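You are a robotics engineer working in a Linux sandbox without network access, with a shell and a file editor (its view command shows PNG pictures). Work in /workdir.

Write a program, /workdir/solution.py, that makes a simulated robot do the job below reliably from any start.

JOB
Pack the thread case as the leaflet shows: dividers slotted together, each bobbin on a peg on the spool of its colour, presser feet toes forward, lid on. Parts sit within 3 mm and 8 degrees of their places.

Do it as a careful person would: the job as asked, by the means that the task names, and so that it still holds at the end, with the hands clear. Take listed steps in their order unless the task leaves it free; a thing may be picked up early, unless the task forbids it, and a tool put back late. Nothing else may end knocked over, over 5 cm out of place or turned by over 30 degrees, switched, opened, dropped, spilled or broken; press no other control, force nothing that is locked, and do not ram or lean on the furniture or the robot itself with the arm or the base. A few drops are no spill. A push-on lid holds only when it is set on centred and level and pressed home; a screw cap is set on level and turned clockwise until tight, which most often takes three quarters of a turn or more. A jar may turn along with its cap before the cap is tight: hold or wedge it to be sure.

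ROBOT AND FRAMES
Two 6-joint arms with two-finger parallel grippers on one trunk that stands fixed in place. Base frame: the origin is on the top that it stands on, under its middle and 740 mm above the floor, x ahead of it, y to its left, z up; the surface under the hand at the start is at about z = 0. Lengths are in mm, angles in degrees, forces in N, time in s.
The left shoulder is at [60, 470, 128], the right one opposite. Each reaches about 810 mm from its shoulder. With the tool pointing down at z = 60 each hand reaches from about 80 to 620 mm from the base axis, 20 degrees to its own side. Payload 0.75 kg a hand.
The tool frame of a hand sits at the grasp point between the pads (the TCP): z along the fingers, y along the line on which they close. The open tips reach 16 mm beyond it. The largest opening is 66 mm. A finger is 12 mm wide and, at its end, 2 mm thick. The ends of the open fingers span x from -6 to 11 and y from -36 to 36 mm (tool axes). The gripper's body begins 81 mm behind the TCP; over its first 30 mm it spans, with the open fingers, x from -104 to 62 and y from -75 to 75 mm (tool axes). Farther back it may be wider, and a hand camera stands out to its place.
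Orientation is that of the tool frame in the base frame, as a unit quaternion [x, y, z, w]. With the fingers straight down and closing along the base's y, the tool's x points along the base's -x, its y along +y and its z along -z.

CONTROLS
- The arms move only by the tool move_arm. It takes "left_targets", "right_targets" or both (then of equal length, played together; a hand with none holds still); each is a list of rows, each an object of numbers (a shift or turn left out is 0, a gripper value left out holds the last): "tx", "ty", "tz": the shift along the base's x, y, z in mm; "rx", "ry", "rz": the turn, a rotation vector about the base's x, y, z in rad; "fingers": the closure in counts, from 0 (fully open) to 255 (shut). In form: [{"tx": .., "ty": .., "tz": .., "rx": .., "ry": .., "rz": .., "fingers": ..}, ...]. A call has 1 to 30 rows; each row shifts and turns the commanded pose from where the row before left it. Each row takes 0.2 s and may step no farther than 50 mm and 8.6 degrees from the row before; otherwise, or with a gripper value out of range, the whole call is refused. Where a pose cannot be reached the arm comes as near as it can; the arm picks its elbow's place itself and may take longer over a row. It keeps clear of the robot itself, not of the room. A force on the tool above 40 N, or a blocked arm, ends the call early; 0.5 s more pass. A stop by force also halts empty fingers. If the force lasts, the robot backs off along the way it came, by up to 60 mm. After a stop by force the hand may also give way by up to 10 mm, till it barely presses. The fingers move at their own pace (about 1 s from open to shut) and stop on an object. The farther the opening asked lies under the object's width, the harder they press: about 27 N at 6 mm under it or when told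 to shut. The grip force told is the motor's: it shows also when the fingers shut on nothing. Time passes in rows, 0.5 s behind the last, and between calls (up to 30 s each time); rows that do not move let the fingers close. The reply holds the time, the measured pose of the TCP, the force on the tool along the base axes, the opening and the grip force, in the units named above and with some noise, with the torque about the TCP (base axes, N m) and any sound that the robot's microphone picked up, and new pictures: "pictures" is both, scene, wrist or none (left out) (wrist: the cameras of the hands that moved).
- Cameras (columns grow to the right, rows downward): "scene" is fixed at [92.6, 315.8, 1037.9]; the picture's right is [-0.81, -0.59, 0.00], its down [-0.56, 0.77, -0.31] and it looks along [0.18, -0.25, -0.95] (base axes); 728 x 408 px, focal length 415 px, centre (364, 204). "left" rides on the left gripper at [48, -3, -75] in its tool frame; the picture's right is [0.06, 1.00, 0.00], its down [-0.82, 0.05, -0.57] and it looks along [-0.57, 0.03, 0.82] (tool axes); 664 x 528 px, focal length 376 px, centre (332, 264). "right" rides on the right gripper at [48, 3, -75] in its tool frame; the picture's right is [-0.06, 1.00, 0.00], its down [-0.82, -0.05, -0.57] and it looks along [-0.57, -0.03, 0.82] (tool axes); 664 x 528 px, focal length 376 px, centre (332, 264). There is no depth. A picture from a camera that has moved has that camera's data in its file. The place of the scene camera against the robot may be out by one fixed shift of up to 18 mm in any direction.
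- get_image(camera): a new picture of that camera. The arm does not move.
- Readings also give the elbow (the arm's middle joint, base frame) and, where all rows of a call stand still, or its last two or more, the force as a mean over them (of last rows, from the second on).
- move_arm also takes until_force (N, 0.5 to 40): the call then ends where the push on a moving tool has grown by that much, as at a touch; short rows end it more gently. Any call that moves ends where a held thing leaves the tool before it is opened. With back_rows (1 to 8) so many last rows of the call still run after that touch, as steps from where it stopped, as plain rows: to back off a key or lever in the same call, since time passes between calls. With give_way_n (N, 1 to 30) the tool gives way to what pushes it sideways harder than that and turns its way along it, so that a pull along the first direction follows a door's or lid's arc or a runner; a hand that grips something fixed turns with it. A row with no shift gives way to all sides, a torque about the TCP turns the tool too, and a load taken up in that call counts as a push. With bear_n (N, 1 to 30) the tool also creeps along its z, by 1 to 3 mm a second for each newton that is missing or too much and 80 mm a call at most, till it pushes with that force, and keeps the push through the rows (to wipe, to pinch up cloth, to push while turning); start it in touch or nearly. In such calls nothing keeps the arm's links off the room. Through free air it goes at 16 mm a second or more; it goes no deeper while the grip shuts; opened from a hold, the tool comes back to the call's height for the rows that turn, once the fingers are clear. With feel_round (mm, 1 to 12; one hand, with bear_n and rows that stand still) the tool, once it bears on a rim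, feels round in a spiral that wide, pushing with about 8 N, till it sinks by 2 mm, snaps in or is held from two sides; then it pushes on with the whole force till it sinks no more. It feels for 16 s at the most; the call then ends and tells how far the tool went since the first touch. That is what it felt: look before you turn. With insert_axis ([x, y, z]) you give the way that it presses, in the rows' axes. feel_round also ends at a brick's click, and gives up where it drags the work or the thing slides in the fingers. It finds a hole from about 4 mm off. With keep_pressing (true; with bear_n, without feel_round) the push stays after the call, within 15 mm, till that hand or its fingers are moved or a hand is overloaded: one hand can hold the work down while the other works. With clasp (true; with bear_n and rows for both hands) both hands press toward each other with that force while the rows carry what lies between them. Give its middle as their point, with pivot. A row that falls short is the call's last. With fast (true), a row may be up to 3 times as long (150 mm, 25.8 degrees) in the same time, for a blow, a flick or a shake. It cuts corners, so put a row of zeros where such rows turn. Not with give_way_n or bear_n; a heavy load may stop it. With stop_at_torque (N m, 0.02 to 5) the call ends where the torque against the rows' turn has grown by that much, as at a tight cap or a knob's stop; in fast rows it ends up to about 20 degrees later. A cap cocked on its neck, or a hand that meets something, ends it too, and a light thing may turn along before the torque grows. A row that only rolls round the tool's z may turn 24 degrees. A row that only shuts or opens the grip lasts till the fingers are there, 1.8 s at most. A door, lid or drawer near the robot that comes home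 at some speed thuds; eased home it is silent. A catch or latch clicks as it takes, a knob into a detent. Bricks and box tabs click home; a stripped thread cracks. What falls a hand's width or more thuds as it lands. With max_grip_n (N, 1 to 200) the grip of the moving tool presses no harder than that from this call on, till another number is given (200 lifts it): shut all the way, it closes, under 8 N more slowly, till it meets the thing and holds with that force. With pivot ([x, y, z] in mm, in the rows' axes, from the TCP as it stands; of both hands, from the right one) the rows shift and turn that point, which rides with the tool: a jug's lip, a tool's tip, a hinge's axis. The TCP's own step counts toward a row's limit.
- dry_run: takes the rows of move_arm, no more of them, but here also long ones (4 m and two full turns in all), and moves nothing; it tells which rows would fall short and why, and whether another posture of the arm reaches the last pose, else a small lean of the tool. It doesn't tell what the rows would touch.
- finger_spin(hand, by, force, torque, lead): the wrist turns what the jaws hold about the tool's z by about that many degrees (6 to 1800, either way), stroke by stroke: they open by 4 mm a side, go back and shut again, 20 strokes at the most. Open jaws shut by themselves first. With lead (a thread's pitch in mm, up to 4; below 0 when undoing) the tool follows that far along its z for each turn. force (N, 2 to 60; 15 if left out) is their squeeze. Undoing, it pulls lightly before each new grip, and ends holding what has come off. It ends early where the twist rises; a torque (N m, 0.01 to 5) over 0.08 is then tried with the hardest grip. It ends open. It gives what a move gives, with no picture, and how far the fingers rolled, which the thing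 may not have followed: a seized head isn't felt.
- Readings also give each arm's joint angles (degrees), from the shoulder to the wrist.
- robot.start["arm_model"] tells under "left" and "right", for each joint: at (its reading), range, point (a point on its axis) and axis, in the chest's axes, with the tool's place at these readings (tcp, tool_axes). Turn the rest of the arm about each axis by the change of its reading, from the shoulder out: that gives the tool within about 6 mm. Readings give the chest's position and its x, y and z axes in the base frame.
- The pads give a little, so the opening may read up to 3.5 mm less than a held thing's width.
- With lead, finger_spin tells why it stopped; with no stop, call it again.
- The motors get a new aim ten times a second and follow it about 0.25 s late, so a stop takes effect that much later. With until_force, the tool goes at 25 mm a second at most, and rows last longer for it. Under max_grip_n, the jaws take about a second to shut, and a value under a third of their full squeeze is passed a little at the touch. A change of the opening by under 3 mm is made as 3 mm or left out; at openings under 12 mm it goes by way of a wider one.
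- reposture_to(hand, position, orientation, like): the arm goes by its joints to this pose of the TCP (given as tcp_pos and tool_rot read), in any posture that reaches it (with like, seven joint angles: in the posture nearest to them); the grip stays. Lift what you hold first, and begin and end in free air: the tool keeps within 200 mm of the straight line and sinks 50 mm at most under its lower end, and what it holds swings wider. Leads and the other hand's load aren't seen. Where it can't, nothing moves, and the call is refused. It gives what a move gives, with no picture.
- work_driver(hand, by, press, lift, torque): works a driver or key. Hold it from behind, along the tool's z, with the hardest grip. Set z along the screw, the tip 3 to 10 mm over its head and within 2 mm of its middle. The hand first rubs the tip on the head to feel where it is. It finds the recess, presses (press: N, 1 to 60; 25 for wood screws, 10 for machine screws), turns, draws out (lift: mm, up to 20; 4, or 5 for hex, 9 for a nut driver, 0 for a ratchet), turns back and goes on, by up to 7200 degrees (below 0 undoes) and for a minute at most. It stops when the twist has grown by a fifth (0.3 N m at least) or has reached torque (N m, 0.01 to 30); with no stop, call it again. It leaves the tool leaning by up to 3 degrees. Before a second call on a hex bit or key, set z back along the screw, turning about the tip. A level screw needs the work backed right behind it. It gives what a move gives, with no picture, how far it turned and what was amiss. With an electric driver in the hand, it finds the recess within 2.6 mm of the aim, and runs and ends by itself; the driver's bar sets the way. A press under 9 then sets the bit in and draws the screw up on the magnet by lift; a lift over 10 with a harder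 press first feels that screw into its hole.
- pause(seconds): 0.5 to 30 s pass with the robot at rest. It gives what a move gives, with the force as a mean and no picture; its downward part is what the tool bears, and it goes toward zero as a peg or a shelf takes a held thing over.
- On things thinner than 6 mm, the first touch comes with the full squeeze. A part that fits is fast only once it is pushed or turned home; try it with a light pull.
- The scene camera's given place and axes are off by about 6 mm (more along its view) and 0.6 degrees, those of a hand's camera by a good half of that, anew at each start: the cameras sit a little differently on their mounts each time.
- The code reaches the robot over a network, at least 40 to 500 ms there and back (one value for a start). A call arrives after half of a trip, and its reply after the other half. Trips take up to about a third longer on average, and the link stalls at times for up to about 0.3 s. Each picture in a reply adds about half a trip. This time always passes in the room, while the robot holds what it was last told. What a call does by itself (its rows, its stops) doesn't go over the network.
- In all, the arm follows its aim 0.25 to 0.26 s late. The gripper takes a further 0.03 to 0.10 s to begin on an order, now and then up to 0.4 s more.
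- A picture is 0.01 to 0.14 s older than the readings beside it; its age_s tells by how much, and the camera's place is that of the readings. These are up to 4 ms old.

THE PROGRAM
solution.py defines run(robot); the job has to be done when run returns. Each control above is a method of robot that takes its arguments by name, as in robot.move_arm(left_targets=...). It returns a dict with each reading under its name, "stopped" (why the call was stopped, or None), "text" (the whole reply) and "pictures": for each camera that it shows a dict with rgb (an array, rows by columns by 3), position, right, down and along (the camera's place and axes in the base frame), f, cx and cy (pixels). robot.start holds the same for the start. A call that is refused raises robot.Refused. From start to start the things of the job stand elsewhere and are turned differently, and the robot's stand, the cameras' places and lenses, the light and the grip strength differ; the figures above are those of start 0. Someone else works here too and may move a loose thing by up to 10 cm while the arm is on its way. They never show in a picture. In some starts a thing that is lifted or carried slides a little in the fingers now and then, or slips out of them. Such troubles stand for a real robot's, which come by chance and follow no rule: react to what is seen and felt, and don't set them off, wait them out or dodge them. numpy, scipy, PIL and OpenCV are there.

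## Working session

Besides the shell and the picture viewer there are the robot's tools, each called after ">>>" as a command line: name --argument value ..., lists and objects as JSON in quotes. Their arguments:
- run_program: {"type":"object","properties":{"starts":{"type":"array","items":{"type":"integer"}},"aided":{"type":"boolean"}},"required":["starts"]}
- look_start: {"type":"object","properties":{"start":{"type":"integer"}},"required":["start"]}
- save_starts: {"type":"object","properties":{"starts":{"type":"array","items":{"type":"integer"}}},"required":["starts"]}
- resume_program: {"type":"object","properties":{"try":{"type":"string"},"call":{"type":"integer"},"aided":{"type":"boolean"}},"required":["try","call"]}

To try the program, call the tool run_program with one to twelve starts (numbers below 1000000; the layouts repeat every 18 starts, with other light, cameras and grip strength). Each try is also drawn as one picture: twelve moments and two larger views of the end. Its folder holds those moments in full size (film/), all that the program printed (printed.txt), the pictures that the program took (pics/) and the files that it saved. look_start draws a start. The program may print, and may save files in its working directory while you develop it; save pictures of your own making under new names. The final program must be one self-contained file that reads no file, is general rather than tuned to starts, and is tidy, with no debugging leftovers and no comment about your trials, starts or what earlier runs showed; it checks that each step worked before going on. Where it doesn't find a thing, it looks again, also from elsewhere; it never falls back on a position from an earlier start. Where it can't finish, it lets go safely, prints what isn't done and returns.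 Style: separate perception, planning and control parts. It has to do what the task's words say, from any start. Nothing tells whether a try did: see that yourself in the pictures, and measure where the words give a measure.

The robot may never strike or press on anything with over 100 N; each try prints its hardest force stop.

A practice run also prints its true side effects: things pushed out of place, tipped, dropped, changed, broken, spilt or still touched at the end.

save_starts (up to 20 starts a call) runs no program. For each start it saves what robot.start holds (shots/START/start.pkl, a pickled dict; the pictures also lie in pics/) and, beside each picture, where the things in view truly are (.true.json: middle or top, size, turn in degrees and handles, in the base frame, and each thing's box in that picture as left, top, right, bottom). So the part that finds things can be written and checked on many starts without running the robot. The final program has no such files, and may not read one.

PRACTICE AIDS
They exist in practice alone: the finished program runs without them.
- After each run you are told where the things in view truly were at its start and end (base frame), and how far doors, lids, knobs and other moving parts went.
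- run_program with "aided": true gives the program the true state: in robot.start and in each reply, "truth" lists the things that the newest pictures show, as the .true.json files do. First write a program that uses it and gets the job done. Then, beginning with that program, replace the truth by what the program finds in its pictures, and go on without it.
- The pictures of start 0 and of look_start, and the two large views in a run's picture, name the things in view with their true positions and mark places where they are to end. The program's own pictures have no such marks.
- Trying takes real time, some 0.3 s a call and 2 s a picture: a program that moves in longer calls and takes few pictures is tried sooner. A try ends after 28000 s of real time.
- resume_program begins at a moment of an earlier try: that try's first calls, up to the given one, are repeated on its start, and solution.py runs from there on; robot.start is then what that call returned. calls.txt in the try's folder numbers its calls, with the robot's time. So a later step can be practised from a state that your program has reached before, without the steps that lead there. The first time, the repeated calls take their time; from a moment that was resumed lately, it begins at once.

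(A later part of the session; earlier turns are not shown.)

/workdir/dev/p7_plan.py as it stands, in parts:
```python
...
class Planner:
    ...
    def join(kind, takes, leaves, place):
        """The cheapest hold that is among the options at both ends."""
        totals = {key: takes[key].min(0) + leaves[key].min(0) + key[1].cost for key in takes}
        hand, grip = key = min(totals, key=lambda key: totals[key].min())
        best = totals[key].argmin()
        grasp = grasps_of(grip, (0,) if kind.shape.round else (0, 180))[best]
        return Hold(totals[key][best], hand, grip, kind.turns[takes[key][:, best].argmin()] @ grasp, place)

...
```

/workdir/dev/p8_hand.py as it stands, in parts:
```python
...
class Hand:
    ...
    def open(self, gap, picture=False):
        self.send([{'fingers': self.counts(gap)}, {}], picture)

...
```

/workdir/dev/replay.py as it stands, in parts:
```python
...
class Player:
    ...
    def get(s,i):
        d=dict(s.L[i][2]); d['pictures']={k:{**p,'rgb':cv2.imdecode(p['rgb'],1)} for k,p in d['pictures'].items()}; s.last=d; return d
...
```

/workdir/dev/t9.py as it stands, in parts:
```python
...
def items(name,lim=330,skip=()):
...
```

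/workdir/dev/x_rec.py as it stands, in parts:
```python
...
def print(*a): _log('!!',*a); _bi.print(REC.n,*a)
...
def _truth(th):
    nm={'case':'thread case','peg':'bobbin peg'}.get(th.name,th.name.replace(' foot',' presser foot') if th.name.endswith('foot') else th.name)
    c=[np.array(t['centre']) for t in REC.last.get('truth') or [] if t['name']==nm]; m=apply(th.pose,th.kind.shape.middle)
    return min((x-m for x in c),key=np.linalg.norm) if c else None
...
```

```bash
cd /workdir/dev && ./lg 019_start47 308 393 'BRING|INSPECT|!! no way' | head -150
```

```text
308 m white foot .37 .42 w22 [0 0 0 0 0 .2]
308 m case .31 .36 w1 [-.2 .1 -.3 0 0 0]
308 m foot block .26 .37 w8 [-.1 .1 .3 0 0 0]
308 true-est [.8 0 -1.8]
309 settle 0 [-.3 -.6 -.4] [-.2 -.6 -.4]
310 g miss [-.1 -.3 .6] F [.5 1.2 3.9]
311 g miss [.1 .2 3.7] F [.4 2.5 11.3]
314 m case .37 .33 w1 [0 .1 .5 .1 0 0]
314 m foot block .32 .43 w18 [-.2 .1 -.2 0 0 .2]
314 m white foot .46 .25 w37 [.4 -.2 -.2 0 -.2 .7]
314 put off [.4 -.2 0 .1 .7]
314 PICK black foot right cost .3 [291.6 -427.1 -.4] grip [0 5.4 20.0] 1 lean 0 to foot block
315 m black foot .43 .55 w40 [.5 -.7 -.2 -.1 .1 .7]
316 m black foot .43 .61 w40 [.1 -.1 0 -.1 0 .1]
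317 settle 0 [.2 -.6 1.7]
319 g miss [-.8 -.1 .7] F [-.5 -2.0 -6.0]
319 picked gap 10.6 [-.5 0 -.6 0 0 0]
320 m black foot .33 .34 w23 [-.5 .1 -.9 .1 -.8 -.2]
320 m case .41 .31 w0 [.1 .5 -.2 0 0 0]
320 m foot block .33 .55 w15 [.1 0 .2 0 .1 .1]
321 m black foot .33 .36 w24 [.1 0 -.4 -.1 .1 .1]
321 m case .33 .29 w0 [.2 0 0 0 0 0]
321 m foot block .29 .48 w9 [.1 -.2 .3 0 0 0]
322 settle 0 [.5 0 1.3] [.5 0 1.3]
323 g miss [-.1 1.3 4.6] F [-.1 -.1 11.8]
324 wiggle miss [-.8 2.8 3.6] F [2.1 4.7 7.7]
327 settle 2 [-.1 .2 -.1] [-.1 .2 .1]
328 g miss [.9 1.0 4.1] F [2.3 1.6 8.5]
329 wiggle miss [-2.6 1.8 3.0] F [0 4.0 2.3]
330 g miss [-.8 -1.0 -1.1] F [-.8 -1.0 -4.7]
330 !! the black foot does not go home
332 g miss [-.8 -.5 -1.8] F [-.7 -.1 -5.9]
333 m black foot .24 .17 w22 [0 0 1.1 .1 1.7 .3]
333 m case .40 .34 w0 [.9 .5 .3 0 0 0]
333 m foot block .25 .41 w19 [-1.0 -1.6 -.1 0 0 .4]
334 m black foot False .21 -.18 w20 SHIFT .20/273>.21/271 v0.16 
334 m case .34 .32 w0 [.3 -.6 -.2 0 0 0]
334 m foot block .27 .39 w8 [.2 -.4 -.1 0 0 -.2]
335 m black foot .19 -.19 w22 [0 0 -.2 .1 .4 -.1]
336 m black foot .25 06 w22 [0 -.1 -.2 -.2 .3 -.1]
336 m case .41 .24 w0 [-.5 .1 .2 0 .1 -.1]
336 m foot block .27 .49 w13 [-.1 .1 0 0 0 .1]
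337 m black foot .20 -.19 w22 [0 0 -.1 -.1 .1 -.1]
337 m case .34 .24 w0 [-.1 -.3 -.5 0 0 0]
337 m foot block .30 .41 w9 [.2 0 .3 0 0 .1]
339 settle 1 [-.1 .2 -.1] [-.1 .2 .1]
340 g miss [0 1.0 4.3] F [.1 1.4 9.7]
341 wiggle miss [-1.2 1.9 3.8] F [1.9 7.1 5.9]
344 settle 2 [-.6 .5 -.5] [-.7 .5 -.4]
345 g miss [-.3 1.0 4.1] F [-1.1 1.5 9.9]
346 wiggle miss [-1.3 1.6 3.8] F [3.3 8.1 1.2]
347 g miss [-.4 -.9 .2] F [-.3 -.9 -6.5]
347 !! the black foot does not go home
349 g miss [-1.3 -1.2 0] F [-.8 .1 -6.2]
350 m black foot .23 02 w23 [-.1 -.1 -.2 -.1 .7 .2]
350 m case .44 .28 w0 [-.6 .3 .3 0 0 -.2]
350 m foot block .26 .37 w16 [-.9 -.4 .1 0 0 .2]
351 m black foot False .38 .27 w9 SHIFT .20/270>.38/188 v0.17 
351 m case .36 .19 w0 [0 -.2 -.2 0 0 .1]
351 m foot block .28 .40 w9 [.2 -.2 .1 0 0 0]
352 m black foot .16 -.22 w23 [-.1 0 .2 0 0 -.1]
353 m black foot .23 -.14 w23 [-.1 0 .2 0 0 -.2]
353 m case .42 .23 w0 [0 .4 .2 .1 0 0]
353 m foot block .28 .53 w13 [.1 .1 -.1 0 0 0]
354 m black foot .19 -.22 w23 [-.1 0 .1 -.1 0 0]
354 m case .36 .23 w0 [-.1 -.3 0 0 0 .1]
354 m foot block .32 .43 w8 [0 -.1 0 0 0 -.1]
356 settle 1 [.4 .1 -.2] [.3 .1 -.3]
357 g miss [.4 1.1 4.5] F [.6 1.8 11.0]
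358 wiggle miss [.1 1.4 4.1] F [1.5 4.3 6.4]
360 settle 1 [-.7 .3 .8] [-.7 .3 .7]
361 g miss [.8 1.8 5.5] F [.1 .9 11.7]
362 wiggle miss [1.0 2.8 5.4] F [3.8 6.4 4.4]
363 g miss [0 .7 -.4] F [-.6 -.5 -6.2]
363 !! the black foot does not go home
365 g miss [.7 1.4 -.3] F [-.5 -.2 -5.5]
366 m black foot False .43 .24 w9 SHIFT .11/226>.43/153 v0.73 
367 m black foot .39 .25 w8 SHIFT .13/275>.39/153 v0.77 [5.9 .1 3.3 .6 -22.6 0]
368 m black foot .56 .36 w9 [0 .1 .4 .1 0 .1]
369 m black foot .56 .35 w9 [0 0 .1 0 .1 0]
370 settle 0 [-.4 -.8 -.4] [-.5 -.7 -.6]
371 g miss [.4 1.2 4.0] F [5.2 6.6 8.8]
374 m black foot .72 .49 w40 [.5 1.7 .1 .2 -.1 -.1]
374 put off [.2 .6 0 .1 -.1]
374 PICK black foot right cost .3 [250.2 10.6 -.2] grip [0 5.4 20.0] 1 lean 0 to foot block
375 m black foot .44 .57 w40 [0 .1 .1 -.1 0 .2]
376 m black foot .38 .48 w40 [-.2 -.1 -.2 -.1 -.1 0]
378 settle 1 [-.7 .5 1.6]
380 g miss [-.3 -.6 .4] F [.3 -.5 -5.7]
380 picked gap 10.6 [-.1 0 -2.1 0 -.1 0]
381 m black foot .35 .33 w20 [.5 -.1 0 -.3 0 -.1]
381 m case .41 .24 w0 [0 -.6 -.2 0 0 -.2]
381 m foot block .22 .49 w16 [-.3 .1 -.1 0 0 .2]
382 m black foot .34 .44 w20 [0 0 0 0 -.2 -.1]
382 m case .34 .30 w0 [0 -.2 -.6 0 0 0]
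382 m foot block .29 .37 w10 [.1 -.1 .4 0 0 -.1]
386 settle 3 [-.7 -.2 -.8] [-.8 -.1 -.9]
387 g miss [-.1 -.2 .5] F [.4 1.8 3.2]
388 g miss [.4 .2 2.3] F [1.1 .8 6.5]
391 m case .41 .27 w0 [-.1 .4 .4 .1 0 .1]
391 m foot block .24 .29 w11 [-.1 -.1 -.1 0 0 .1]
391 m black foot .21 .24 w35 [.3 0 -.1 -.2 .2 -.4]
391 put off [.3 0 0 .2 -.4]
392 m case .37 .56 w5 [1.0 .6 0 -.1 0 -.1]
392 m long divider .35 .39 w2 [.5 0 0 0 0 0]
392 m short divider .31 .29 w8 [-.1 -.6 .1 .5 0 .1]
392 m short divider .52 .56 w28 SHIFT .29/171>.52/143 v0.09 [-.3 -2.2 -.1 -4.4 0 -.1]
392 m red spool .34 .38 w26 [-.2 -.2 -.3 0 -.1 0]
392 m teal spool .28 .26 w16 SHIFT .23/157>.28/153 v0.15 [-1.7 1.2 .3 -.4 1.6 0]
392 m purple spool .30 .44 w18 [.2 .7 2.1 .3 0 0]
392 m peg .56 .11 w2 [.1 -.2 -.3 0 0 0]
392 m peg None 00 .74 w1 
392 m peg .60 .20 w1 [.1 .6 -.9 0 -.5 -.5]
392 m red bobbin .49 .60 w33 [0 .1 -.2 -.1 0 -.1]
392 m teal bobbin .44 .43 w35 [.1 .8 -.4 -.6 0 -.7]
392 m purple bobbin .49 .55 w7 [.2 .1 .1 0 0 -.2]
392 m foot block .38 .44 w15 [.1 0 0 0 .1 -.1]
392 m oil bottle .44 .54 w27 [.2 .4 .1 .1 .1 0]
392 m pin tin .77 .31 w39 [-.3 -.4 -.1 -.2 -.3 0]
392 m gold foot .23 .42 w31 [.2 0 0 0 0 -.1]
392 m white foot .47 .28 w29 [.1 .1 -.2 .1 .2 -.1]
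392 m black foot .25 .20 w35 [-.1 .1 0 .1 -.1 .2]
393 m case .32 .38 w2 [-.2 -.8 -.5 -.1 .1 0]
393 m long divider .31 .42 w7 [.1 -.2 0 0 0 .1]
393 m short divider .26 .35 w17 [-.2 -.5 -.1 -1.0 0 -.1]
393 m short divider .18 .14 w3 [.3 .2 .9 .4 -.1 0]
393 m red spool .27 .42 w25 [.1 .2 0 .2 0 0]
393 m teal spool .25 .35 w27 [.5 -1.3 2.4 .6 .3 -.3]
393 m purple spool .37 .35 w24 [-.1 .2 -.2 .1 0 0]
393 m peg None 00 .13 w1 
393 m peg .52 .57 w3 [.1 -.3 -.1 0 0 0]
393 m peg None 00 .44 w2 
393 m red bobbin .43 .52 w34 [0 .1 -.2 -.1 0 -.1]
393 m teal bobbin .36 .32 w37 [.2 .4 -.5 -.2 .2 -.9]
393 m purple bobbin .44 .52 w31 [0 0 .2 .1 0 -.1]
393 m foot block .30 .41 w13 [.1 0 -.1 0 0 0]
393 m oil bottle .43 .58 w34 [0 .2 .3 0 -.1 0]
393 m pin tin .77 .11 w24 [-.2 .3 .1 -.1 0 0]
393 m gold foot .29 .44 w24 [0 -.1 0 0 0 -.1]
393 m white foot .40 .26 w20 [-.1 0 0 0 0 0]
393 m black foot .33 .23 w17 [-.1 .1 0 0 0 0]
393 !! | <run_path>.Setback: the short divider could not be put in its place
393 SCALES tin -.6 bobbin .9 foot -1.2 peg -.6 divider .3 bottle -.5 divider .1 case -.2 spool .1 block .1
393 !! pics 137 cpu 315 real 2208
```

```bash
cd /workdir/dev && cat > ev.py <<'E'
# ev.py RUN [n ...] : true places in the case frame (aided runs), last sighting up to call n
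import pickle,glob,sys,numpy as np
def load(run):
    L=[]
    for name in sorted(glob.glob(f'/workdir/runs/{run}/rec*.pkl')):
        f=open(name,'rb')
        try:
            while 1: L.append(pickle.load(f)[2].get('truth') or [])
        except EOFError: pass
    return L
if __name__=='__main__':
    L=load(sys.argv[1])
    for n in sys.argv[2:] or [max(i for i,t in enumerate(L) if t)]:
        T=L[int(n)]; c=[t for t in T if t['name']=='thread case']
        if not c: print(n,T); continue
        c=c[0]; print(n,c)
        for t in T[:3]: print(t)
E
python ev.py 019_start47; python show.py 019_start47 0.75 320:black 321:black 333:black 334:black 335:black 366:black 367:black 391:block
```

```text
393 {'name': 'thread case', 'centre': [236.0, -127.0, 15.0], 'size': [215.0, 138.0, 30.0], 'yaw': -7.0, 'tilt': 0, 'foot_top_z': [0.0, 30.0]}
{'name': 'thread case', 'centre': [236.0, -127.0, 15.0], 'size': [215.0, 138.0, 30.0], 'yaw': -7.0, 'tilt': 0, 'foot_top_z': [0.0, 30.0]}
{'name': 'long divider', 'centre': [237.0, -126.0, 18.0], 'size': [197.0, 4.0, 24.0], 'yaw': 173.0, 'tilt': 0, 'foot_top_z': [6.0, 30.0]}
{'name': 'short divider', 'centre': [203.0, -122.0, 18.0], 'size': [119.0, 4.0, 24.0], 'yaw': -97.0, 'tilt': 0, 'foot_top_z': [6.0, 30.0]}
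```

View /workdir/v/a.png

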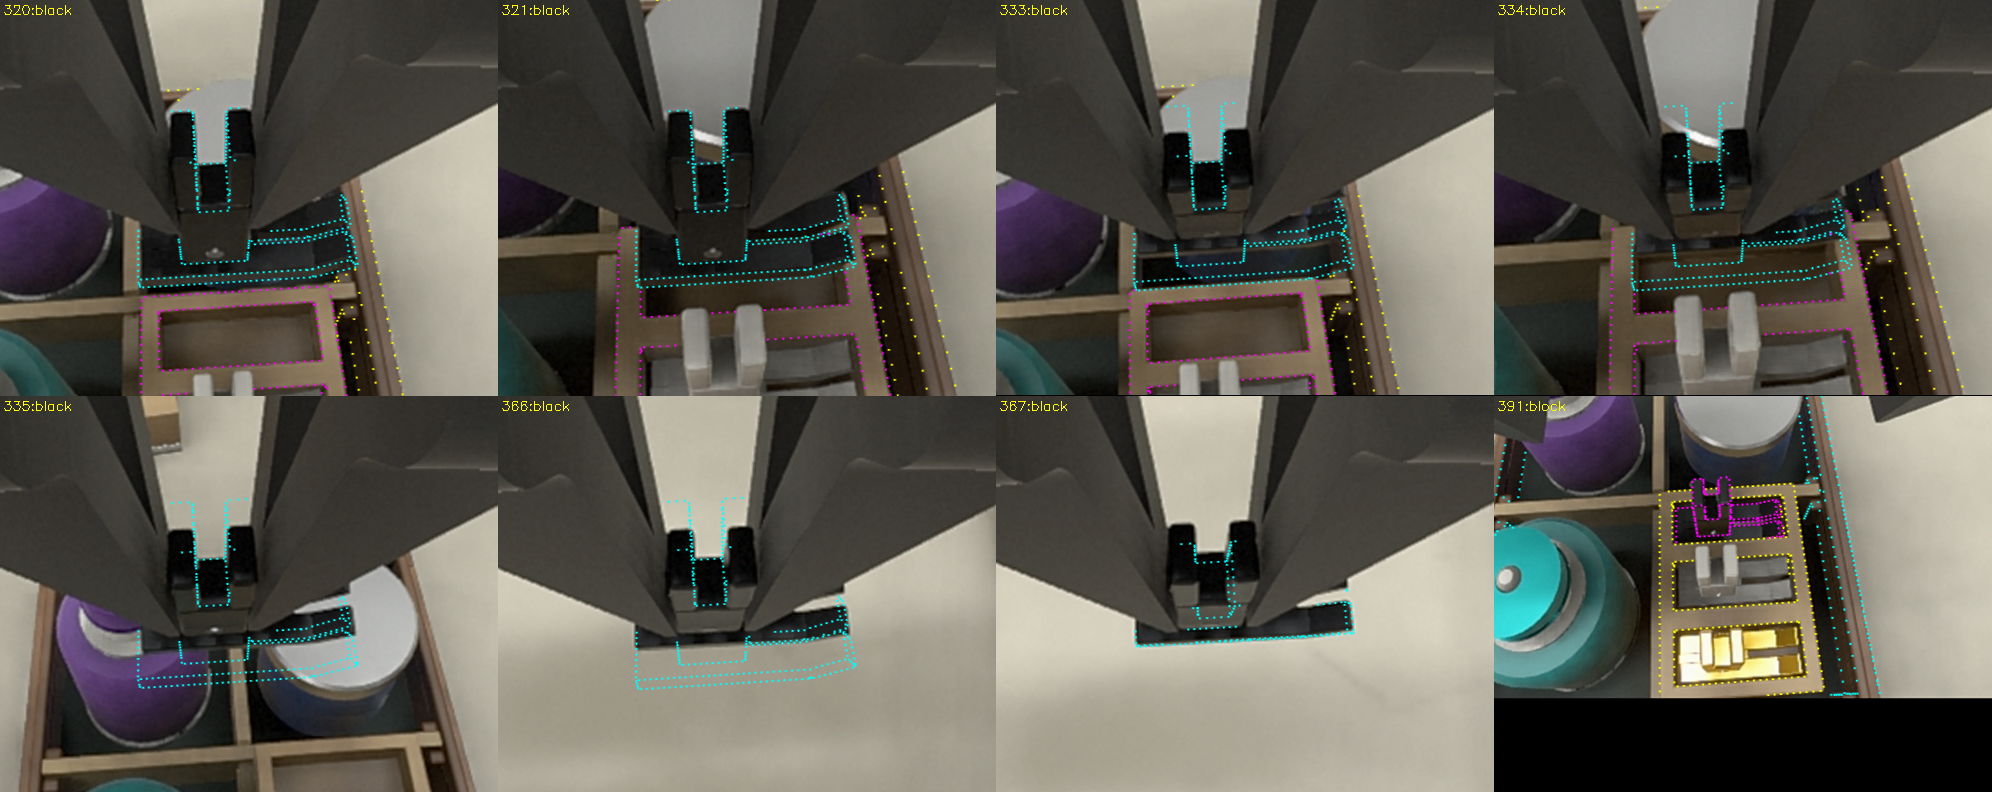

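```bash
cd /workdir/dev && cat > ev.py <<'E'
# ev.py RUN [n ...] : true errors in the case frame (aided runs) at call n (default: last)
import pickle,glob,sys,numpy as np
def load(run):
    L=[]
    for name in sorted(glob.glob(f'/workdir/runs/{run}/rec*.pkl')):
        f=open(name,'rb')
        try:
            while 1: L.append(pickle.load(f)[2].get('truth') or [])
        except EOFError: pass
    return L
G={'long divider':[(0,0,18)],'short divider':[(-33.5,0,18),(33.5,0,18)],'foot block':[(0,-28.5,25)],'oil bottle':[(-67,-31,45)],'pin tin':[(67,-31,28.5)],
 'bobbin peg':[(x,31,67) for x in (-67,0,67)]}
for c,x in zip(('red','teal','purple'),(-67,0,67)): G[c+' spool']=[(x,31,35)]; G[c+' bobbin']=[(x,31,79)]
for c,x in zip(('gold','white','black'),(-19,0,19)): G[c+' presser foot']=[(x,-28.5,53)]
def errs(T):
    c=[t for t in T if t['name']=='thread case']
    if not c: return []
    c=c[0]; a=np.radians(c['yaw']); R=np.array([[np.cos(a),np.sin(a),0],[-np.sin(a),np.cos(a),0],[0,0,1]]); out=[]
    for t in T:
        if t['name'] in G:
            p=R@(np.array(t['centre'])-(*c['centre'][:2],0)); e=min((p-g for g in G[t['name']]),key=np.linalg.norm)
            out.append((t['name'],e,t.get('tilt',0),(t.get('yaw',0)-c['yaw'])%360))
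    return out
if __name__=='__main__':
    L=load(sys.argv[1])
    for n in sys.argv[2:] or [max(i for i,t in enumerate(L) if len(t)>10)]:
        print(n,'; '.join('%s %.1f %.1f %.0f%s%s'%(nm.replace(' presser foot','F').replace('divider','D').replace(' spool','S').replace(' bobbin','B'),*e,' t%d'%t if t else '',' y%d'%y if 'foot' in nm else '') for nm,e,t,y in errs(L[int(n)]) if np.linalg.norm(e)<30).replace('-0.','-.').replace(' 0.',' .'))
E
for r in 41 43 45 47; do python ev.py 019_start$r; done; python ev.py 019_start43 342; ./lg 019_start43 342 388 'INSPECT' | grep -v '^342 m'
```

```text
402 long D .0 .0 0; short D .5 -.4 0; short D -.5 .4 0; redS -.5 -.2 0; bobbin peg -.6 1.2 0; redB -.5 -.2 0; tealS -.5 -1.0 0; bobbin peg -.5 -1.0 0; tealB -.5 -2.0 0; purpleS .4 1.2 0; bobbin peg -.5 -.2 0; purpleB .4 1.2 0 t180; foot block 1.5 .5 0 y0; goldF 2.5 .2 0 y0; whiteF 1.5 .5 0 y0
388 long D -.0 1.0 0; short D .5 .0 0; short D -.5 1.0 0; redS .0 2.0 0; bobbin peg .0 1.0 0; redB .0 3.0 0; tealS -1.0 .0 0; bobbin peg .0 2.0 0; tealB -1.0 1.0 0; purpleS .0 1.0 0; bobbin peg -1.0 1.0 0; purpleB .0 1.0 0; foot block .0 .5 0 y0; goldF .0 -.5 0 y1; whiteF -1.0 .5 0 y0
412 long D .0 .0 0; short D -.5 -.0 0; short D -1.5 .0 0; redS .0 .0 0; bobbin peg .0 -.0 0; redB .0 1.0 0; tealS -1.0 1.0 0; bobbin peg .0 1.0 0; tealB -1.0 2.0 0; purpleS .0 -.0 0; bobbin peg -1.0 1.0 0; purpleB .0 -.0 0; foot block 1.0 .5 0 y0; goldF 1.0 -.5 0 y1; whiteF 1.0 .5 0 y1
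393 long D .9 1.1 0; short D .1 .9 0; short D 1.6 1.3 0; redS 1.6 1.3 0; bobbin peg .1 1.2 0; redB 1.7 .3 0; tealS 1.1 1.4 0; bobbin peg -.4 1.4 0; tealB .2 .3 0; purpleS -.4 1.4 0; bobbin peg 1.6 1.3 0; purpleB .5 1.5 0; foot block 3.9 4.8 0 y180; goldF 2.8 4.3 0 y0; whiteF 4.0 3.8 0 y0
342 long D -.0 1.0 0; short D .5 1.0 0; short D -.5 1.0 0; redS .0 2.0 0; bobbin peg .0 1.0 0; redB .0 3.0 0; tealS -1.0 1.0 0; bobbin peg .0 3.0 0; tealB -1.0 1.0 0; purpleS .0 2.0 0; bobbin peg -1.0 1.0 0; purpleB .0 1.0 0; foot block -2.0 -.5 0 y359; goldF -3.0 -1.5 0 y359; whiteF -2.0 -1.5 0 y359
342 BRING peg clock 1032.0 cpu 241 real 1911
343 find peg 1 .55 [(.55, 369, 0, 1), (.54, 368, -1, 1), (.23, 476, -652, 66)]
344 find peg 1 .53 [(.53, 369, 0, 1), (.49, 368, -1, 1)]
344 BRING foot block clock 1054.0 cpu 255 real 1948
344 PICK foot block left cost 10.4 [304.5 63.6 7.2] grip [0 0 34.0] 0 lean 30 to case
345 m case .43 .33 w1 [.4 -.4 -.4 -.1 0 0]
345 m foot block .40 .51 w12 [-.1 0 -.2 0 0 0]
346 m case .38 .37 w1 [0 -.2 -.3 0 0 0]
346 m foot block .36 .46 w11 [.1 0 .4 0 -.1 0]
348 settle 1 [.5 .8 .3]
350 g miss [-1.4 .5 -3.1] F [1.2 -1.2 -7.7]
350 picked gap 58.5 [0 .5 -.4 .4 0 0]
351 STOPPED stopped in row 3 (left hand): the held thing left the tool; the commanded pose is now the measured one
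351 !! the left arm stopped: stopped in row 3 (left hand): the held thing left the tool; the commanded pose is now the measured one
354 find foot block 1 .58 [(.58, 304, 65, 0), (.23, 293, 60, 180)]
355 find foot block 1 .73 [(.73, 304, 65, 0), (.67, 304, 66, 0), (.44, 304, 65, 0)]
355 PICK foot block left cost 9.5 [304.7 65.0 8.1] grip [0 0 34.0] 0 lean 22 to case
356 m case .38 .25 w2 [-.4 .6 1.0 .1 0 0]
356 m foot block .26 .29 w12 [-.5 .7 -.1 .1 -.1 0]
357 m case .34 .33 w1 [.3 -.2 .1 0 0 0]
357 m foot block .33 .51 w12 [.2 -.3 .1 -.1 -.3 .1]
358 settle 0 [.7 .4 .9]
360 g miss [-1.5 1.4 -3.3] F [1.1 -1.4 -7.9]
360 picked gap 58.5 [0 -.2 -.8 0 0 0]
361 m foot block .49 .59 w11 [-.2 -.7 -.2 -.8 .4 -.1]
361 m case .47 .25 w1 [0 -.4 .3 0 0 0]
361 true-est [-.1 .1 -.3]
362 m foot block .45 .62 w11 [-.1 0 0 -.1 .1 0]
362 m case .42 .31 w1 [-.1 .1 -.4 0 0 0]
362 true-est [.2 -.3 -.7]
365 settle 2 [-.2 -.1 -.5] [-.1 -.2 -.5]
366 g miss [0 -.2 .3] F [.4 -1.1 2.6]
367 g miss [-.3 -.4 3.1] F [-.2 1.9 8.6]
370 m case .41 .30 w2 [.1 .2 .6 .1 .1 0]
370 m foot block .28 .45 w12 [.1 -.1 .3 -.1 .1 .3]
370 put off [-.1 .1 .1 .1 .3]
370 BRING lid clock 1134.5 cpu 281 real 2100
370 PICK lid right cost 1.7 [510.5 -296.3 1.7] grip [0 0 83.0] 1 lean 22 to case
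372 m lid .81 .87 w17 [3.2 .1 -1.1 .2 -.2 .1]
373 m lid .69 .77 w9 [0 .3 .7 .1 .1 0]
374 settle 0 [1.0 .4 .9]
376 g miss [-.9 1.0 -1.3] F [.8 .7 -9.5]
376 picked gap 15.6 [.4 0 .6 0 .1 0]
377 m lid .66 .12 w4 [-.6 -.2 .2 -.1 .5 -.1]
377 m case .34 .20 w3 [-2.1 .5 1.2 0 .2 -.1]
378 m lid .63 07 w4 [0 0 0 0 0 0]
378 m case .40 .16 w2 [-.5 -.2 0 0 .1 -.1]
380 settle 1 [-.1 -.2 -2.2] [-.3 .1 -1.5]
381 g miss [-.1 -.1 -.1] F [5.6 20.5 -2.6]
382 g miss [.3 .1 1.4] F [.6 6.3 4.3]
383 g miss [.3 0 18.8] F [-1.3 2.0 16.7]
384 g miss [1.0 .4 2.7] F [-6.0 -15.4 -3.8]
387 m case .37 .17 w4 [-.1 -.4 .4 0 .1 -.1]
387 m lid .70 .33 w17 [-.2 -.5 -1.5 -.2 -.2 0]
387 put off [-.2 -.5 -.2 .2 0]
388 SCALES divider .1 bobbin .7 bottle .5 spool .8 lid -.8 divider -.2 foot -1.1 peg -.6 block 0 tin -.6 case -.2
388 !! pics 133 cpu 289 real 2213
```

```bash
cd /workdir/dev && ./lg 019_start41 198 246 'm case|m purple spool'; python - <<'E'
from ev import *
L=load('019_start41')
last=None
for n,T in enumerate(L):
    for t in T:
        if t['name']=='purple bobbin':
            k=(t['centre'],t['tilt'])
            if k!=last and n<246: print(n,k,end='; ')
            last=k
E
python show.py 019_start41 0.75 206:bobbin 207:bobbin 219:bobbin 220:bobbin 226:bobbin 227 228
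```

```text
199 m teal spool .28 .41 w14 [-.3 -.5 .1 -.2 .1 0]
199 m peg None 00 .63 w0 
199 m teal bobbin .39 04 w40 [-.3 .4 -.1 0 -.1 0]
199 put off [.3 -.1 0 0 0]
199 BRING purple bobbin clock 493.3 cpu 198 real 977
199 PICK purple bobbin left cost .3 [281.8 367.4 25.0] grip [0 0 4.0] 1 lean 1 to peg
200 m bobbin strip .51 .77 w12 [.5 -1.7 -.6 -.2 0 .5]
200 m purple bobbin .34 .36 w40 [1.3 0 -.2 -.1 .1 0]
201 m bobbin strip .59 .80 w7 [-.3 -.2 -.3 -.1 .1 0]
201 m purple bobbin .28 .28 w40 [.2 -.1 .8 0 0 0]
202 settle 0 [-.3 .7 0]
204 g miss [-.8 .5 -1.0] F [.6 .8 -6.5]
204 picked gap 23.1 [.9 0 1.7 0 -.2 0]
205 m purple bobbin .22 .29 w30 [-.1 0 .5 .1 .1 0]
205 m peg .39 .52 w37 [.3 0 .1 0 .1 -.3]
205 true-est [1.1 .1 1.1]
206 m purple bobbin .31 .34 w30 [-.1 0 .2 0 -.1 0]
206 m peg .42 .33 w12 SHIFT .34/19>.42/23 v0.46 [-1.0 -1.5 -1.4 -.4 -.1 0]
206 true-est [1.1 2.2 -.7]
207 settle 0 [.2 .6 -1.1] [.2 .6 -1.1]
208 g miss [1.5 -.7 6.4] F [.7 1.4 11.0]
209 wiggle miss [2.6 -.9 6.5] F [6.1 -6.3 6.6]
213 settle 3 [.4 .6 .5] [.4 .6 .5]
214 g miss [1.7 -.9 5.5] F [1.6 -2.3 12.2]
215 wiggle miss [1.6 -.9 5.7] F [1.4 -2.2 1.1]
216 g miss [.6 .5 -2.2] F [.6 -.1 -5.0]
216 !! the purple bobbin does not go home
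218 g miss [0 -.3 -2.1] F [-.6 -.6 -5.3]
219 m purple bobbin .25 .33 w31 [.8 .1 -.4 .1 -1.1 0]
219 m peg .55 .38 w21 [.2 -.2 1.9 -2.6 1.8 0]
219 true-est [2.0 2.4 3.0]
220 m purple bobbin .27 .25 w31 [.1 0 -.1 .1 0 0]
220 m peg .47 -.23 w4 [.1 -.2 .2 -.2 -.1 0]
220 true-est [1.5 3.1 3.6]
221 settle 0 [.5 -.2 -1.5] [.5 -.2 -1.5]
222 g miss [1.1 -.8 2.6] F [1.7 -1.1 6.6]
223 g miss [.9 -1.8 4.9] F [-.1 -1.2 7.7]
226 m peg None 00 .61 w0 
226 m purple bobbin False .11 -.80 w40 
226 !! the purple bobbin is not where it was
227 find purple bobbin 1 .64 [(.64, 348, 199, 0), (.15, 349, 199, 90), (08, 365, -379, 90)]
228 find purple bobbin 1 .74 [(.74, 349, 200, 0), (.3, 353, 210, 90)]
228 PICK purple bobbin left cost 1.2 [349.5 199.4 1.6] grip [0 0 6.5] 1 lean 7 to peg
229 m purple bobbin .57 .33 w40 [-.4 .6 -.6 .1 0 0]
230 m purple bobbin .53 .40 w40 [-.1 .4 -.3 0 0 0]
233 settle 2 [-.3 .4 -.2]
235 g miss [-1.2 -.6 -1.7] F [-.1 0 -6.2]
235 picked gap 23.9 [0 0 .1 .1 -.2 0]
236 m purple bobbin .24 .14 w33 [-.1 -.1 -.1 -.2 -.1 0]
236 m peg .82 .43 w6 [.5 .1 -.4 0 0 0]
236 true-est [-.5 .1 1.9]
237 m purple bobbin .24 04 w33 [-.1 0 .2 0 0 0]
237 m peg None .39 -.33 w1 
237 true-est [-.4 1.0 1.5]
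238 settle 0 [-.5 -.4 .2] [-.5 -.4 .2]
239 g miss [-.2 -.3 1.0] F [-.2 -2.0 3.3]
240 g miss [-.1 -.1 2.1] F [.4 .2 4.2]
243 m peg None 00 .76 w0 
243 m purple bobbin .58 .19 w39 [-.3 -.3 -.5 -.3 -2.8 -.4]
243 put off [.3 .1 0 0 -.1]
243 BRING foot block clock 593.9 cpu 226 real 1204
243 PICK foot block right cost 10.6 [108.9 -188.7 2.0] grip [0 0 31.0] 0 lean 0 to table
245 m foot block .56 .75 w40 [.9 -3.1 -2.2 -.3 0 .3]
246 m foot block .57 .76 w40 [.3 -.6 -.3 0 -.1 0]
0 ([273.0, 366.0, 30.0], 0); 171 ([272.0, 367.0, 30.0], 0); 187 ([271.0, 367.0, 30.0], 0); 203 ([269.0, 367.0, 30.0], 0); 204 ([269.0, 368.0, 58.0], 0); 205 ([313.0, 117.0, 122.0], 0); 206 ([317.0, 120.0, 101.0], 1); 207 ([319.0, 123.0, 94.0], 1); 208 ([320.0, 121.0, 91.0], 3); 209 ([321.0, 121.0, 91.0], 3); 210 ([320.0, 123.0, 95.0], 2); 211 ([320.0, 124.0, 96.0], 2); 212 ([320.0, 122.0, 97.0], 2); 213 ([319.0, 122.0, 96.0], 2); 214 ([321.0, 121.0, 91.0], 7); 215 ([320.0, 121.0, 91.0], 7); 216 ([319.0, 123.0, 99.0], 7); 218 ([319.0, 123.0, 132.0], 7); 219 ([320.0, 123.0, 124.0], 7); 220 ([318.0, 122.0, 104.0], 3); 221 ([319.0, 121.0, 98.0], 3); 222 ([320.0, 120.0, 91.0], 3); 223 ([321.0, 122.0, 89.0], 42); 224 ([340.0, 202.0, 6.0], 180); 235 ([339.0, 201.0, 34.0], 180); 236 ([317.0, 116.0, 123.0], 177); 237 ([317.0, 119.0, 102.0], 177); 238 ([317.0, 119.0, 97.0], 177); 239 ([317.0, 119.0, 87.0], 177); 240 ([317.0, 119.0, 79.0], 177); 241 ([317.0, 119.0, 79.0], 180); Traceback (most recent call last):
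  File "/workdir/dev/show.py", line 8, in <module>
    n,_,name=a.partition(':'); n=int(n); d=p.get(n); im=(255*(pic(d)['rgb']/255.)**.75).astype(np.uint8); mine=[o for o in O if o[0]==n]
                                                              ~~~~~~^^^^^^^
TypeError: 'NoneType' object is not subscriptable
```

```bash
cd /workdir/dev && python show.py 019_start41 0.75 205:bobbin 206:bobbin 219:bobbin 220:bobbin 205 206 236:bobbin 237:bobbin; ./lg 019_start41 204 206; ./lg 019_start43 204 237 'm case|settle'
```

```text
204 g miss [-.8 .5 -1.0] F [.6 .8 -6.5]
204 picked gap 23.1 [.9 0 1.7 0 -.2 0]
205 m purple bobbin .22 .29 w30 [-.1 0 .5 .1 .1 0]
205 m case .52 .65 w7 [-.9 -.8 1.2 -.1 .2 0]
205 m purple spool .40 .46 w19 SHIFT .30/285>.40/276 v0.3 [.9 -.1 .4 -.7 .3 0]
205 m peg .39 .52 w37 [.3 0 .1 0 .1 -.3]
205 true-est [1.1 .1 1.1]
206 m purple bobbin .31 .34 w30 [-.1 0 .2 0 -.1 0]
206 m case .51 .66 w6 [.6 .1 -.2 .1 0 0]
206 m purple spool .34 .41 w16 [-.2 0 .3 0 .2 0]
206 m peg .42 .33 w12 SHIFT .34/19>.42/23 v0.46 [-1.0 -1.5 -1.4 -.4 -.1 0]
206 true-est [1.1 2.2 -.7]
204 m teal spool .26 .36 w14 [0 -.3 .2 0 0 0]
204 m peg .46 .39 w0 [.4 -.2 0 0 0 0]
204 m teal bobbin .53 05 w38 [.7 .2 -.1 -.1 -.1 0]
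204 put off [.2 -.6 0 .1 0]
204 BRING purple bobbin clock 634.8 cpu 175 real 1118
204 PICK purple bobbin left cost .3 [281.8 317.5 24.8] grip [0 0 4.0] 1 lean 0 to peg
205 m bobbin strip .46 .76 w10 [-1.8 -1.4 -1.3 -.2 .2 .3]
205 m purple bobbin .46 .39 w40 [.3 -.4 -.1 0 .1 .1]
206 m bobbin strip .61 .81 w7 far-.12 [-.3 .1 -.6 0 0 -.1]
206 m purple bobbin .30 .37 w40 [.2 -.1 .5 0 -.1 -.1]
209 g miss [.3 0 .6] F [-.1 -.4 -5.6]
209 picked gap 23.0 [.3 0 1.5 0 -.2 0]
210 m purple bobbin .30 .36 w29 [-.6 0 .9 -.1 -.6 0]
210 m purple spool .36 .28 w18 [.3 .1 -.1 -.1 0 0]
210 m peg .36 .49 w32 [0 -.1 0 .1 0 0]
210 true-est [.2 .3 .6]
211 m purple bobbin .34 .41 w29 [-.2 0 .3 .1 0 0]
211 m purple spool .34 .31 w16 [0 .2 .4 0 -.1 0]
211 m peg .51 .24 w9 SHIFT .37/23>.51/20 v0.45 [.3 .6 -.4 -2.2 1.8 0]
211 true-est [.9 1.8 .3]
216 g miss [.7 -1.0 6.7] F [.3 -3.1 9.2]
217 wiggle miss [1.2 -1.2 6.6] F [4.0 -8.6 6.9]
222 g miss [.7 -1.1 6.6] F [2.5 -3.8 9.6]
223 wiggle miss [.9 -1.5 6.5] F [3.2 -6.6 4.7]
224 g miss [0 -1.2 .7] F [-.8 1.6 -3.7]
224 !! the purple bobbin does not go home
226 g miss [-.2 -.8 -1.2] F [-.4 -2.2 -4.6]
227 m purple bobbin .30 .42 w29 [0 0 .2 0 0 0]
227 m purple spool .33 .34 w18 [.2 .2 .3 0 -.1 0]
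227 m peg .38 .34 w31 [.4 1.6 .5 3.0 -.8 0]
227 true-est [.4 2.2 -.6]
228 m purple bobbin .39 .42 w29 [-.1 0 .3 -.2 -.8 0]
228 m purple spool .33 .33 w14 [0 .2 .4 0 -.1 0]
228 m peg .35 .18 w9 SHIFT .54/21>.35/48 v0.36 [1.9 -1.4 -.4 -2.2 -3.4 0]
228 true-est [1.2 2.8 -.4]
230 g miss [.2 -.6 6.8] F [-.6 2.2 8.3]
231 wiggle miss [.3 -1.1 6.6] F [2.8 -8.9 7.7]
233 g miss [-.3 -.4 .9] F [-.7 -1.2 2.8]
234 g miss [-.2 -.8 3.2] F [2.7 -5.9 8.0]
237 m purple spool .32 .39 w13 [.7 -.1 .2 0 -.1 0]
237 m peg None 00 .34 w0 
237 m purple bobbin .54 .20 w39 [1.3 .2 -.1 -1.0 -.1 0]
237 put off [-.5 -.6 0 .1 0]
237 BRING foot block clock 723.9 cpu 187 real 1367
237 PICK foot block right cost 2.7 [328.3 -103.4 .9] grip [0 0 34.0] 0 lean 15 to case
```

View /workdir/v/a.png

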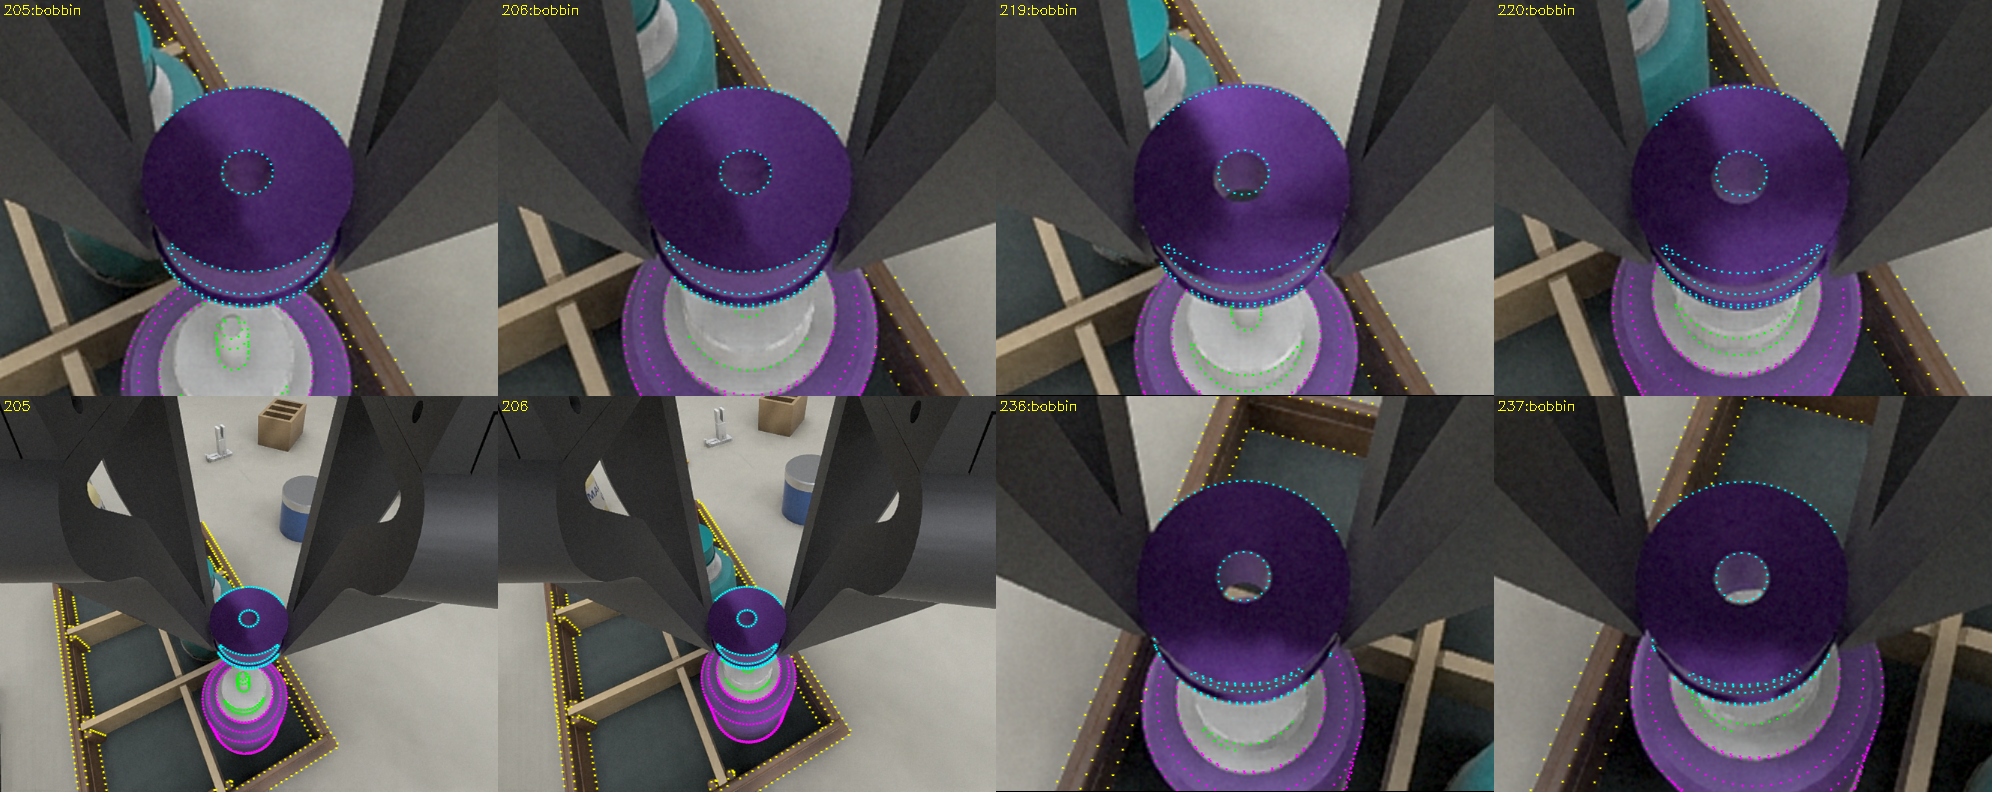

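```bash
cd /workdir/dev && ./lg 019_start41 57 78 'm case|true-est|rack'; echo; ./lg 019_start43 28 52 'm case|rack'; echo; ./lg 019_start45 258 276 'm case|true'; echo; ./lg 019_start41 330 332;  ./lg 019_start41 363 365
```

```text
58 g miss [-.3 .6 -1.1] F [-.3 -.4 -6.7]
58 picked gap 3.4 [-.4 0 1.2 0 .1 0]
59 m short divider .46 .51 w8 [.2 .1 .5 .4 -.8 .2]
60 m short divider .45 .44 w8 [-.1 0 .4 0 -.2 0]
64 settle 3 [.7 .2 -.5] [.7 .6 .7]
65 wiggle miss [2.4 -1.8 4.8] F [4.2 -6.1 4.1]
66 settle 0 [0 -.1 -1.6] [0 .1 -1.6]
67 wiggle miss [.5 -2.3 4.4] F [5.7 -6.7 1.9]
68 g miss [-.8 0 -1.5] F [-.8 .2 -5.6]
68 !! the short divider does not go home
70 g miss [.3 -.2 -2.2] F [-.2 .2 -6.4]
71 m short divider .46 .48 w8 [.2 0 .9 -.1 -1.8 -.1]
72 m short divider .43 .45 w8 [0 0 .2 0 -.1 0]
73 settle 0 [.8 -.2 .8] [.8 -.6 .3]
74 wiggle miss [1.5 -.6 1.4] F [2.4 -.7 .3]
75 g miss [1.6 -.2 1.5] F [.7 .3 4.0]
76 g miss [1.5 -.4 2.6] F [1.1 -.7 5.2]

28 g miss [-.1 .2 -1.7] F [1.4 -.3 -5.6]
28 picked gap 3.1 [.2 0 .2 0 .1 0]
29 m long divider .70 .61 w9 [-.5 0 .7 .3 .6 .2]
29 true-est [-1.7 1.1 -5.1]
30 m long divider .64 .63 w10 [-.1 0 .2 0 .1 0]
30 true-est [-1.5 -.3 -2.9]
34 settle 3 [.5 .2 -.5] [.5 0 0]
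35 wiggle miss [1.2 -.3 -2.0] F [5.2 -9.0 -.7]
36 g miss [1.7 -.8 5.6] F [1.6 -2.7 13.4]
38 settle 1 [.5 .3 -1.5] [.5 .3 -1.6]
39 wiggle miss [1.1 -1.1 -.6] F [5.5 -10.2 -2.1]
40 g miss [1.0 -1.1 5.7] F [1.8 -4.5 11.8]
41 g miss [1.0 .4 -1.0] F [1.8 -.2 -5.2]
41 !! the long divider does not go home
43 g miss [.5 -.9 -1.2] F [1.0 -1.2 -5.6]
44 m long divider .69 .64 w9 [-.3 0 .5 0 .9 0]
44 true-est [-1.1 -.2 -3.0]
45 m long divider .65 .65 w9 [0 0 .1 0 .1 0]
45 true-est [-1.8 -.3 -3.0]
47 settle 1 [-.4 -.4 .5] [-.4 -.2 .2]
48 wiggle miss [.8 .2 -1.8] F [5.3 -8.8 -1.4]
49 g miss [.7 -.4 5.4] F [.6 .2 8.5]
52 m long divider .34 .36 w10 [1.6 .3 -.1 0 .1 0]
52 put off [1.6 .3 0 .1 0]
52 BRING short divider clock 189.9 cpu 96 real 393
52 PICK short divider left cost .7 [430.7 378.2 12.1] grip [-16.0 0 14.0] 1 lean 0 to case

258 g miss [-.3 -.8 -3.5] F [0 .4 -6.6]
258 picked gap 40.5 [.2 .4 -.3 0 0 0]
259 m oil bottle .31 .41 w36 [-.1 -.3 -.3 .1 -.1 0]
260 m oil bottle .27 .47 w36 [0 0 .1 -.1 0 0]
263 settle 2 [0 -.3 .4] [0 -.3 .4]
264 g miss [1.1 -2.2 3.1] F [.1 -3.4 7.1]
266 settle 1 [-.1 -.7 -1.2] [-.1 -.7 -1.2]
267 g miss [.4 -1.8 3.4] F [-.2 -.3 6.3]
268 g miss [-.5 -.2 -1.1] F [0 .6 -7.1]
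268 !! the oil bottle does not go home
270 g miss [-1.0 .7 -.5] F [-.6 -.1 -5.8]
271 m oil bottle .28 .42 w36 [.2 .1 0 .2 -.3 0]
272 m oil bottle .28 .46 w36 [0 -.1 0 -.1 0 0]
273 settle 0 [.4 .4 1.2] [.4 .4 1.2]
274 g miss [.9 0 2.8] F [1.5 -3.0 9.5]

330 m case .46 .33 w2 [-.4 .2 .7 0 0 .1]
330 m foot block .28 .36 w31 [-.1 .3 -.1 0 -.1 .2]
330 m gold foot False .22 -.22 w40 
330 !! the gold foot is not where it was
331 find gold foot 1 .51 [(.51, 383, 33, 0), (.51, 383, 33, 0), (.51, 383, 33, 0)]
332 find gold foot 1 .56 [(.56, 383, 34, 0), (.56, 383, 34, 0), (.55, 383, 34, 1)]
332 PICK white foot right cost 3.2 [207.6 -185.8 2.9] grip [0 5.4 33.0] 1 lean 15 to foot block
363 m case .48 .32 w0 [-.6 .7 -.1 0 0 -.1]
363 m foot block .23 .29 w8 [-.3 .1 0 -.1 0 .1]
363 m black foot False .19 09 w35 
363 !! the black foot is not where it was
364 find black foot 1 .81 [(.81, 381, 73, 0)]
365 find black foot 1 00 [(.45, 382, 73, 0), (.45, 382, 73, 0), (.44, 381, 73, 0)]
365 find black foot 1 .83 [(.83, 381, 73, 0)]
```

```bash
cd /workdir/dev && cat > st.py <<'E'
# st.py RUN... : per part: calls, wiggles/pecks, last contact miss, put off
import sys,re,collections
D=collections.defaultdict(list)
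for run in sys.argv[1:]:
    name=None
    for l in open(f'/workdir/runs/{run}/log.txt'):
        n,_,t=l.partition(' '); t=t.strip()
        if t.startswith('PICK'): name=re.match(r'PICK (.*?) (left|right)',t)[1]; w=0; n0=int(n)
        elif t.startswith('wiggle') or t.startswith('peck'): w+=1
        elif t.startswith('g miss'): miss=t[8:].split(']')[0].split()
        elif t.startswith('put off'):
            o=t[9:-1].split(); D[name.split()[-1]].append('%dw%d(%s %s|%s %s)'%(int(n)-n0,w,*miss[:2],*o[:2]))
for k,v in D.items(): print(k,re.sub(r'\b0\.','.',' '.join(v)))
E
python st.py 019_start4{1,3,5,7}
```

```text
divider 14w1(.6 .3|-.6 -.0) 16w1(1.1 -.3|.1 -.1) 26w3(1.5 -.4|.1 .2) 31w3(.7 -.4|1.6 .3) 17w1(.2 .1|-.3 .4) 14w1(-1.1 -.3|.4 -.5) 18w1(.7 .3|.7 .7) 15w1(.2 .5|-.2 .3) 16w1(.2 -.3|-.4 .6) 17w1(.3 -1.5|.1 -.3) 18w1(-.4 -.4|-.6 .4) 16w1(.7 1.3|.2 -.3)
spool 13w0(-.3 -.4|.9 -.2) 12w0(.3 .1|.4 -1.2) 12w0(.4 -.5|-.2 -1.6) 15w0(-.6 -.0|.2 .1) 13w0(.5 -.8|-.2 -.0) 15w0(1.0 .3|-1.4 -.5) 12w0(.8 -.3|-.2 .5) 15w0(-.9 -1.2|.7 .1) 15w0(.7 .3|.0 .9) 17w0(-.7 .2|.8 -.6) 26w0(.5 -.8|.4 1.4) 19w0(.9 .2|.9 1.2) 16w0(.0 .3|1.5 .6) 13w0(.1 1.2|-1.7 .9)
peg 15w0(.3 -.2|.6 -.1) 17w0(-.1 .4|-1.9 -1.6) 17w0(.2 -1.0|.2 -.2) 15w0(1.4 -1.6|-.1 -.0) 15w0(.3 -.6|.4 .0) 15w0(.2 -.9|-.1 .5) 16w0(.5 -.1|-.2 -.4) 16w0(1.0 -.3|.2 .2) 19w0(.2 -.7|-.1 -.5) 20w0(.7 .1|.3 .3) 16w0(.4 -.9|.4 .3) 17w0(-.4 -.2|-.1 -.3)
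bobbin 17w0(1.1 -.2|.1 -.6) 17w1(.3 -.2|.3 -.1) 15w0(-.1 -.1|.3 .1) 16w0(.0 -.8|.3 -.6) 15w0(.8 -1.4|.2 -.6) 33w3(-.2 -.8|-.5 -.6) 14w0(.6 -.8|-.1 -.7) 16w0(1.1 -.3|.6 -.0) 21w2(.8 -.9|.2 -.3) 19w1(.9 .6|.3 -.7) 13w0(-.4 -1.1|-.5 -.2) 19w0(1.3 -1.0|.4 -.0)
block 14w0(-.5 .4|-.1 .1) 17w0(-.6 .2|.8 1.1) 17w0(1.2 .7|-.8 -.7) 15w0(-.3 -.4|-.1 .1) 18w0(1.4 1.9|-2.4 .7) 16w0(-.0 -.6|.6 -.5) 17w0(.9 .6|1.0 1.4)
bottle 18w0(.3 -.0|.2 -.0) 14w0(-.0 1.0|-.3 -1.0) 25w0(.9 .0|.1 .6) 15w0(-.3 .4|.1 .5)
tin 20w0(-.1 -.1|-.0 -.4) 22w0(1.4 .5|-1.9 .1) 17w0(1.0 -1.3|1.8 1.7) 16w0(.9 .3|.6 .3) 14w0(-.8 .3|-.1 -.3)
foot 14w1(.1 .4|.2 .0) 15w0(-.2 .8|2.1 .3) 18w1(1.4 .9|-.1 -.3) 16w0(.6 .9|-.1 -.4) 15w0(.6 1.3|-.3 -.2) 18w0(-.6 -.3|.8 -.5) 14w0(.5 -.4|.5 .6) 19w0(.8 .4|-1.3 1.1) 14w0(.5 .6|.2 -2.6) 15w0(.9 .3|-.6 -.5) 16w0(.1 .2|.4 -.2) 60w6(.4 1.2|.2 .6) 17w0(.4 .2|.3 -.0)
lid 18w0(.3 -.2|-1.1 -.3) 17w0(1.0 .4|-.2 -.5) 21w0(1.3 .3|-.2 .6)
```

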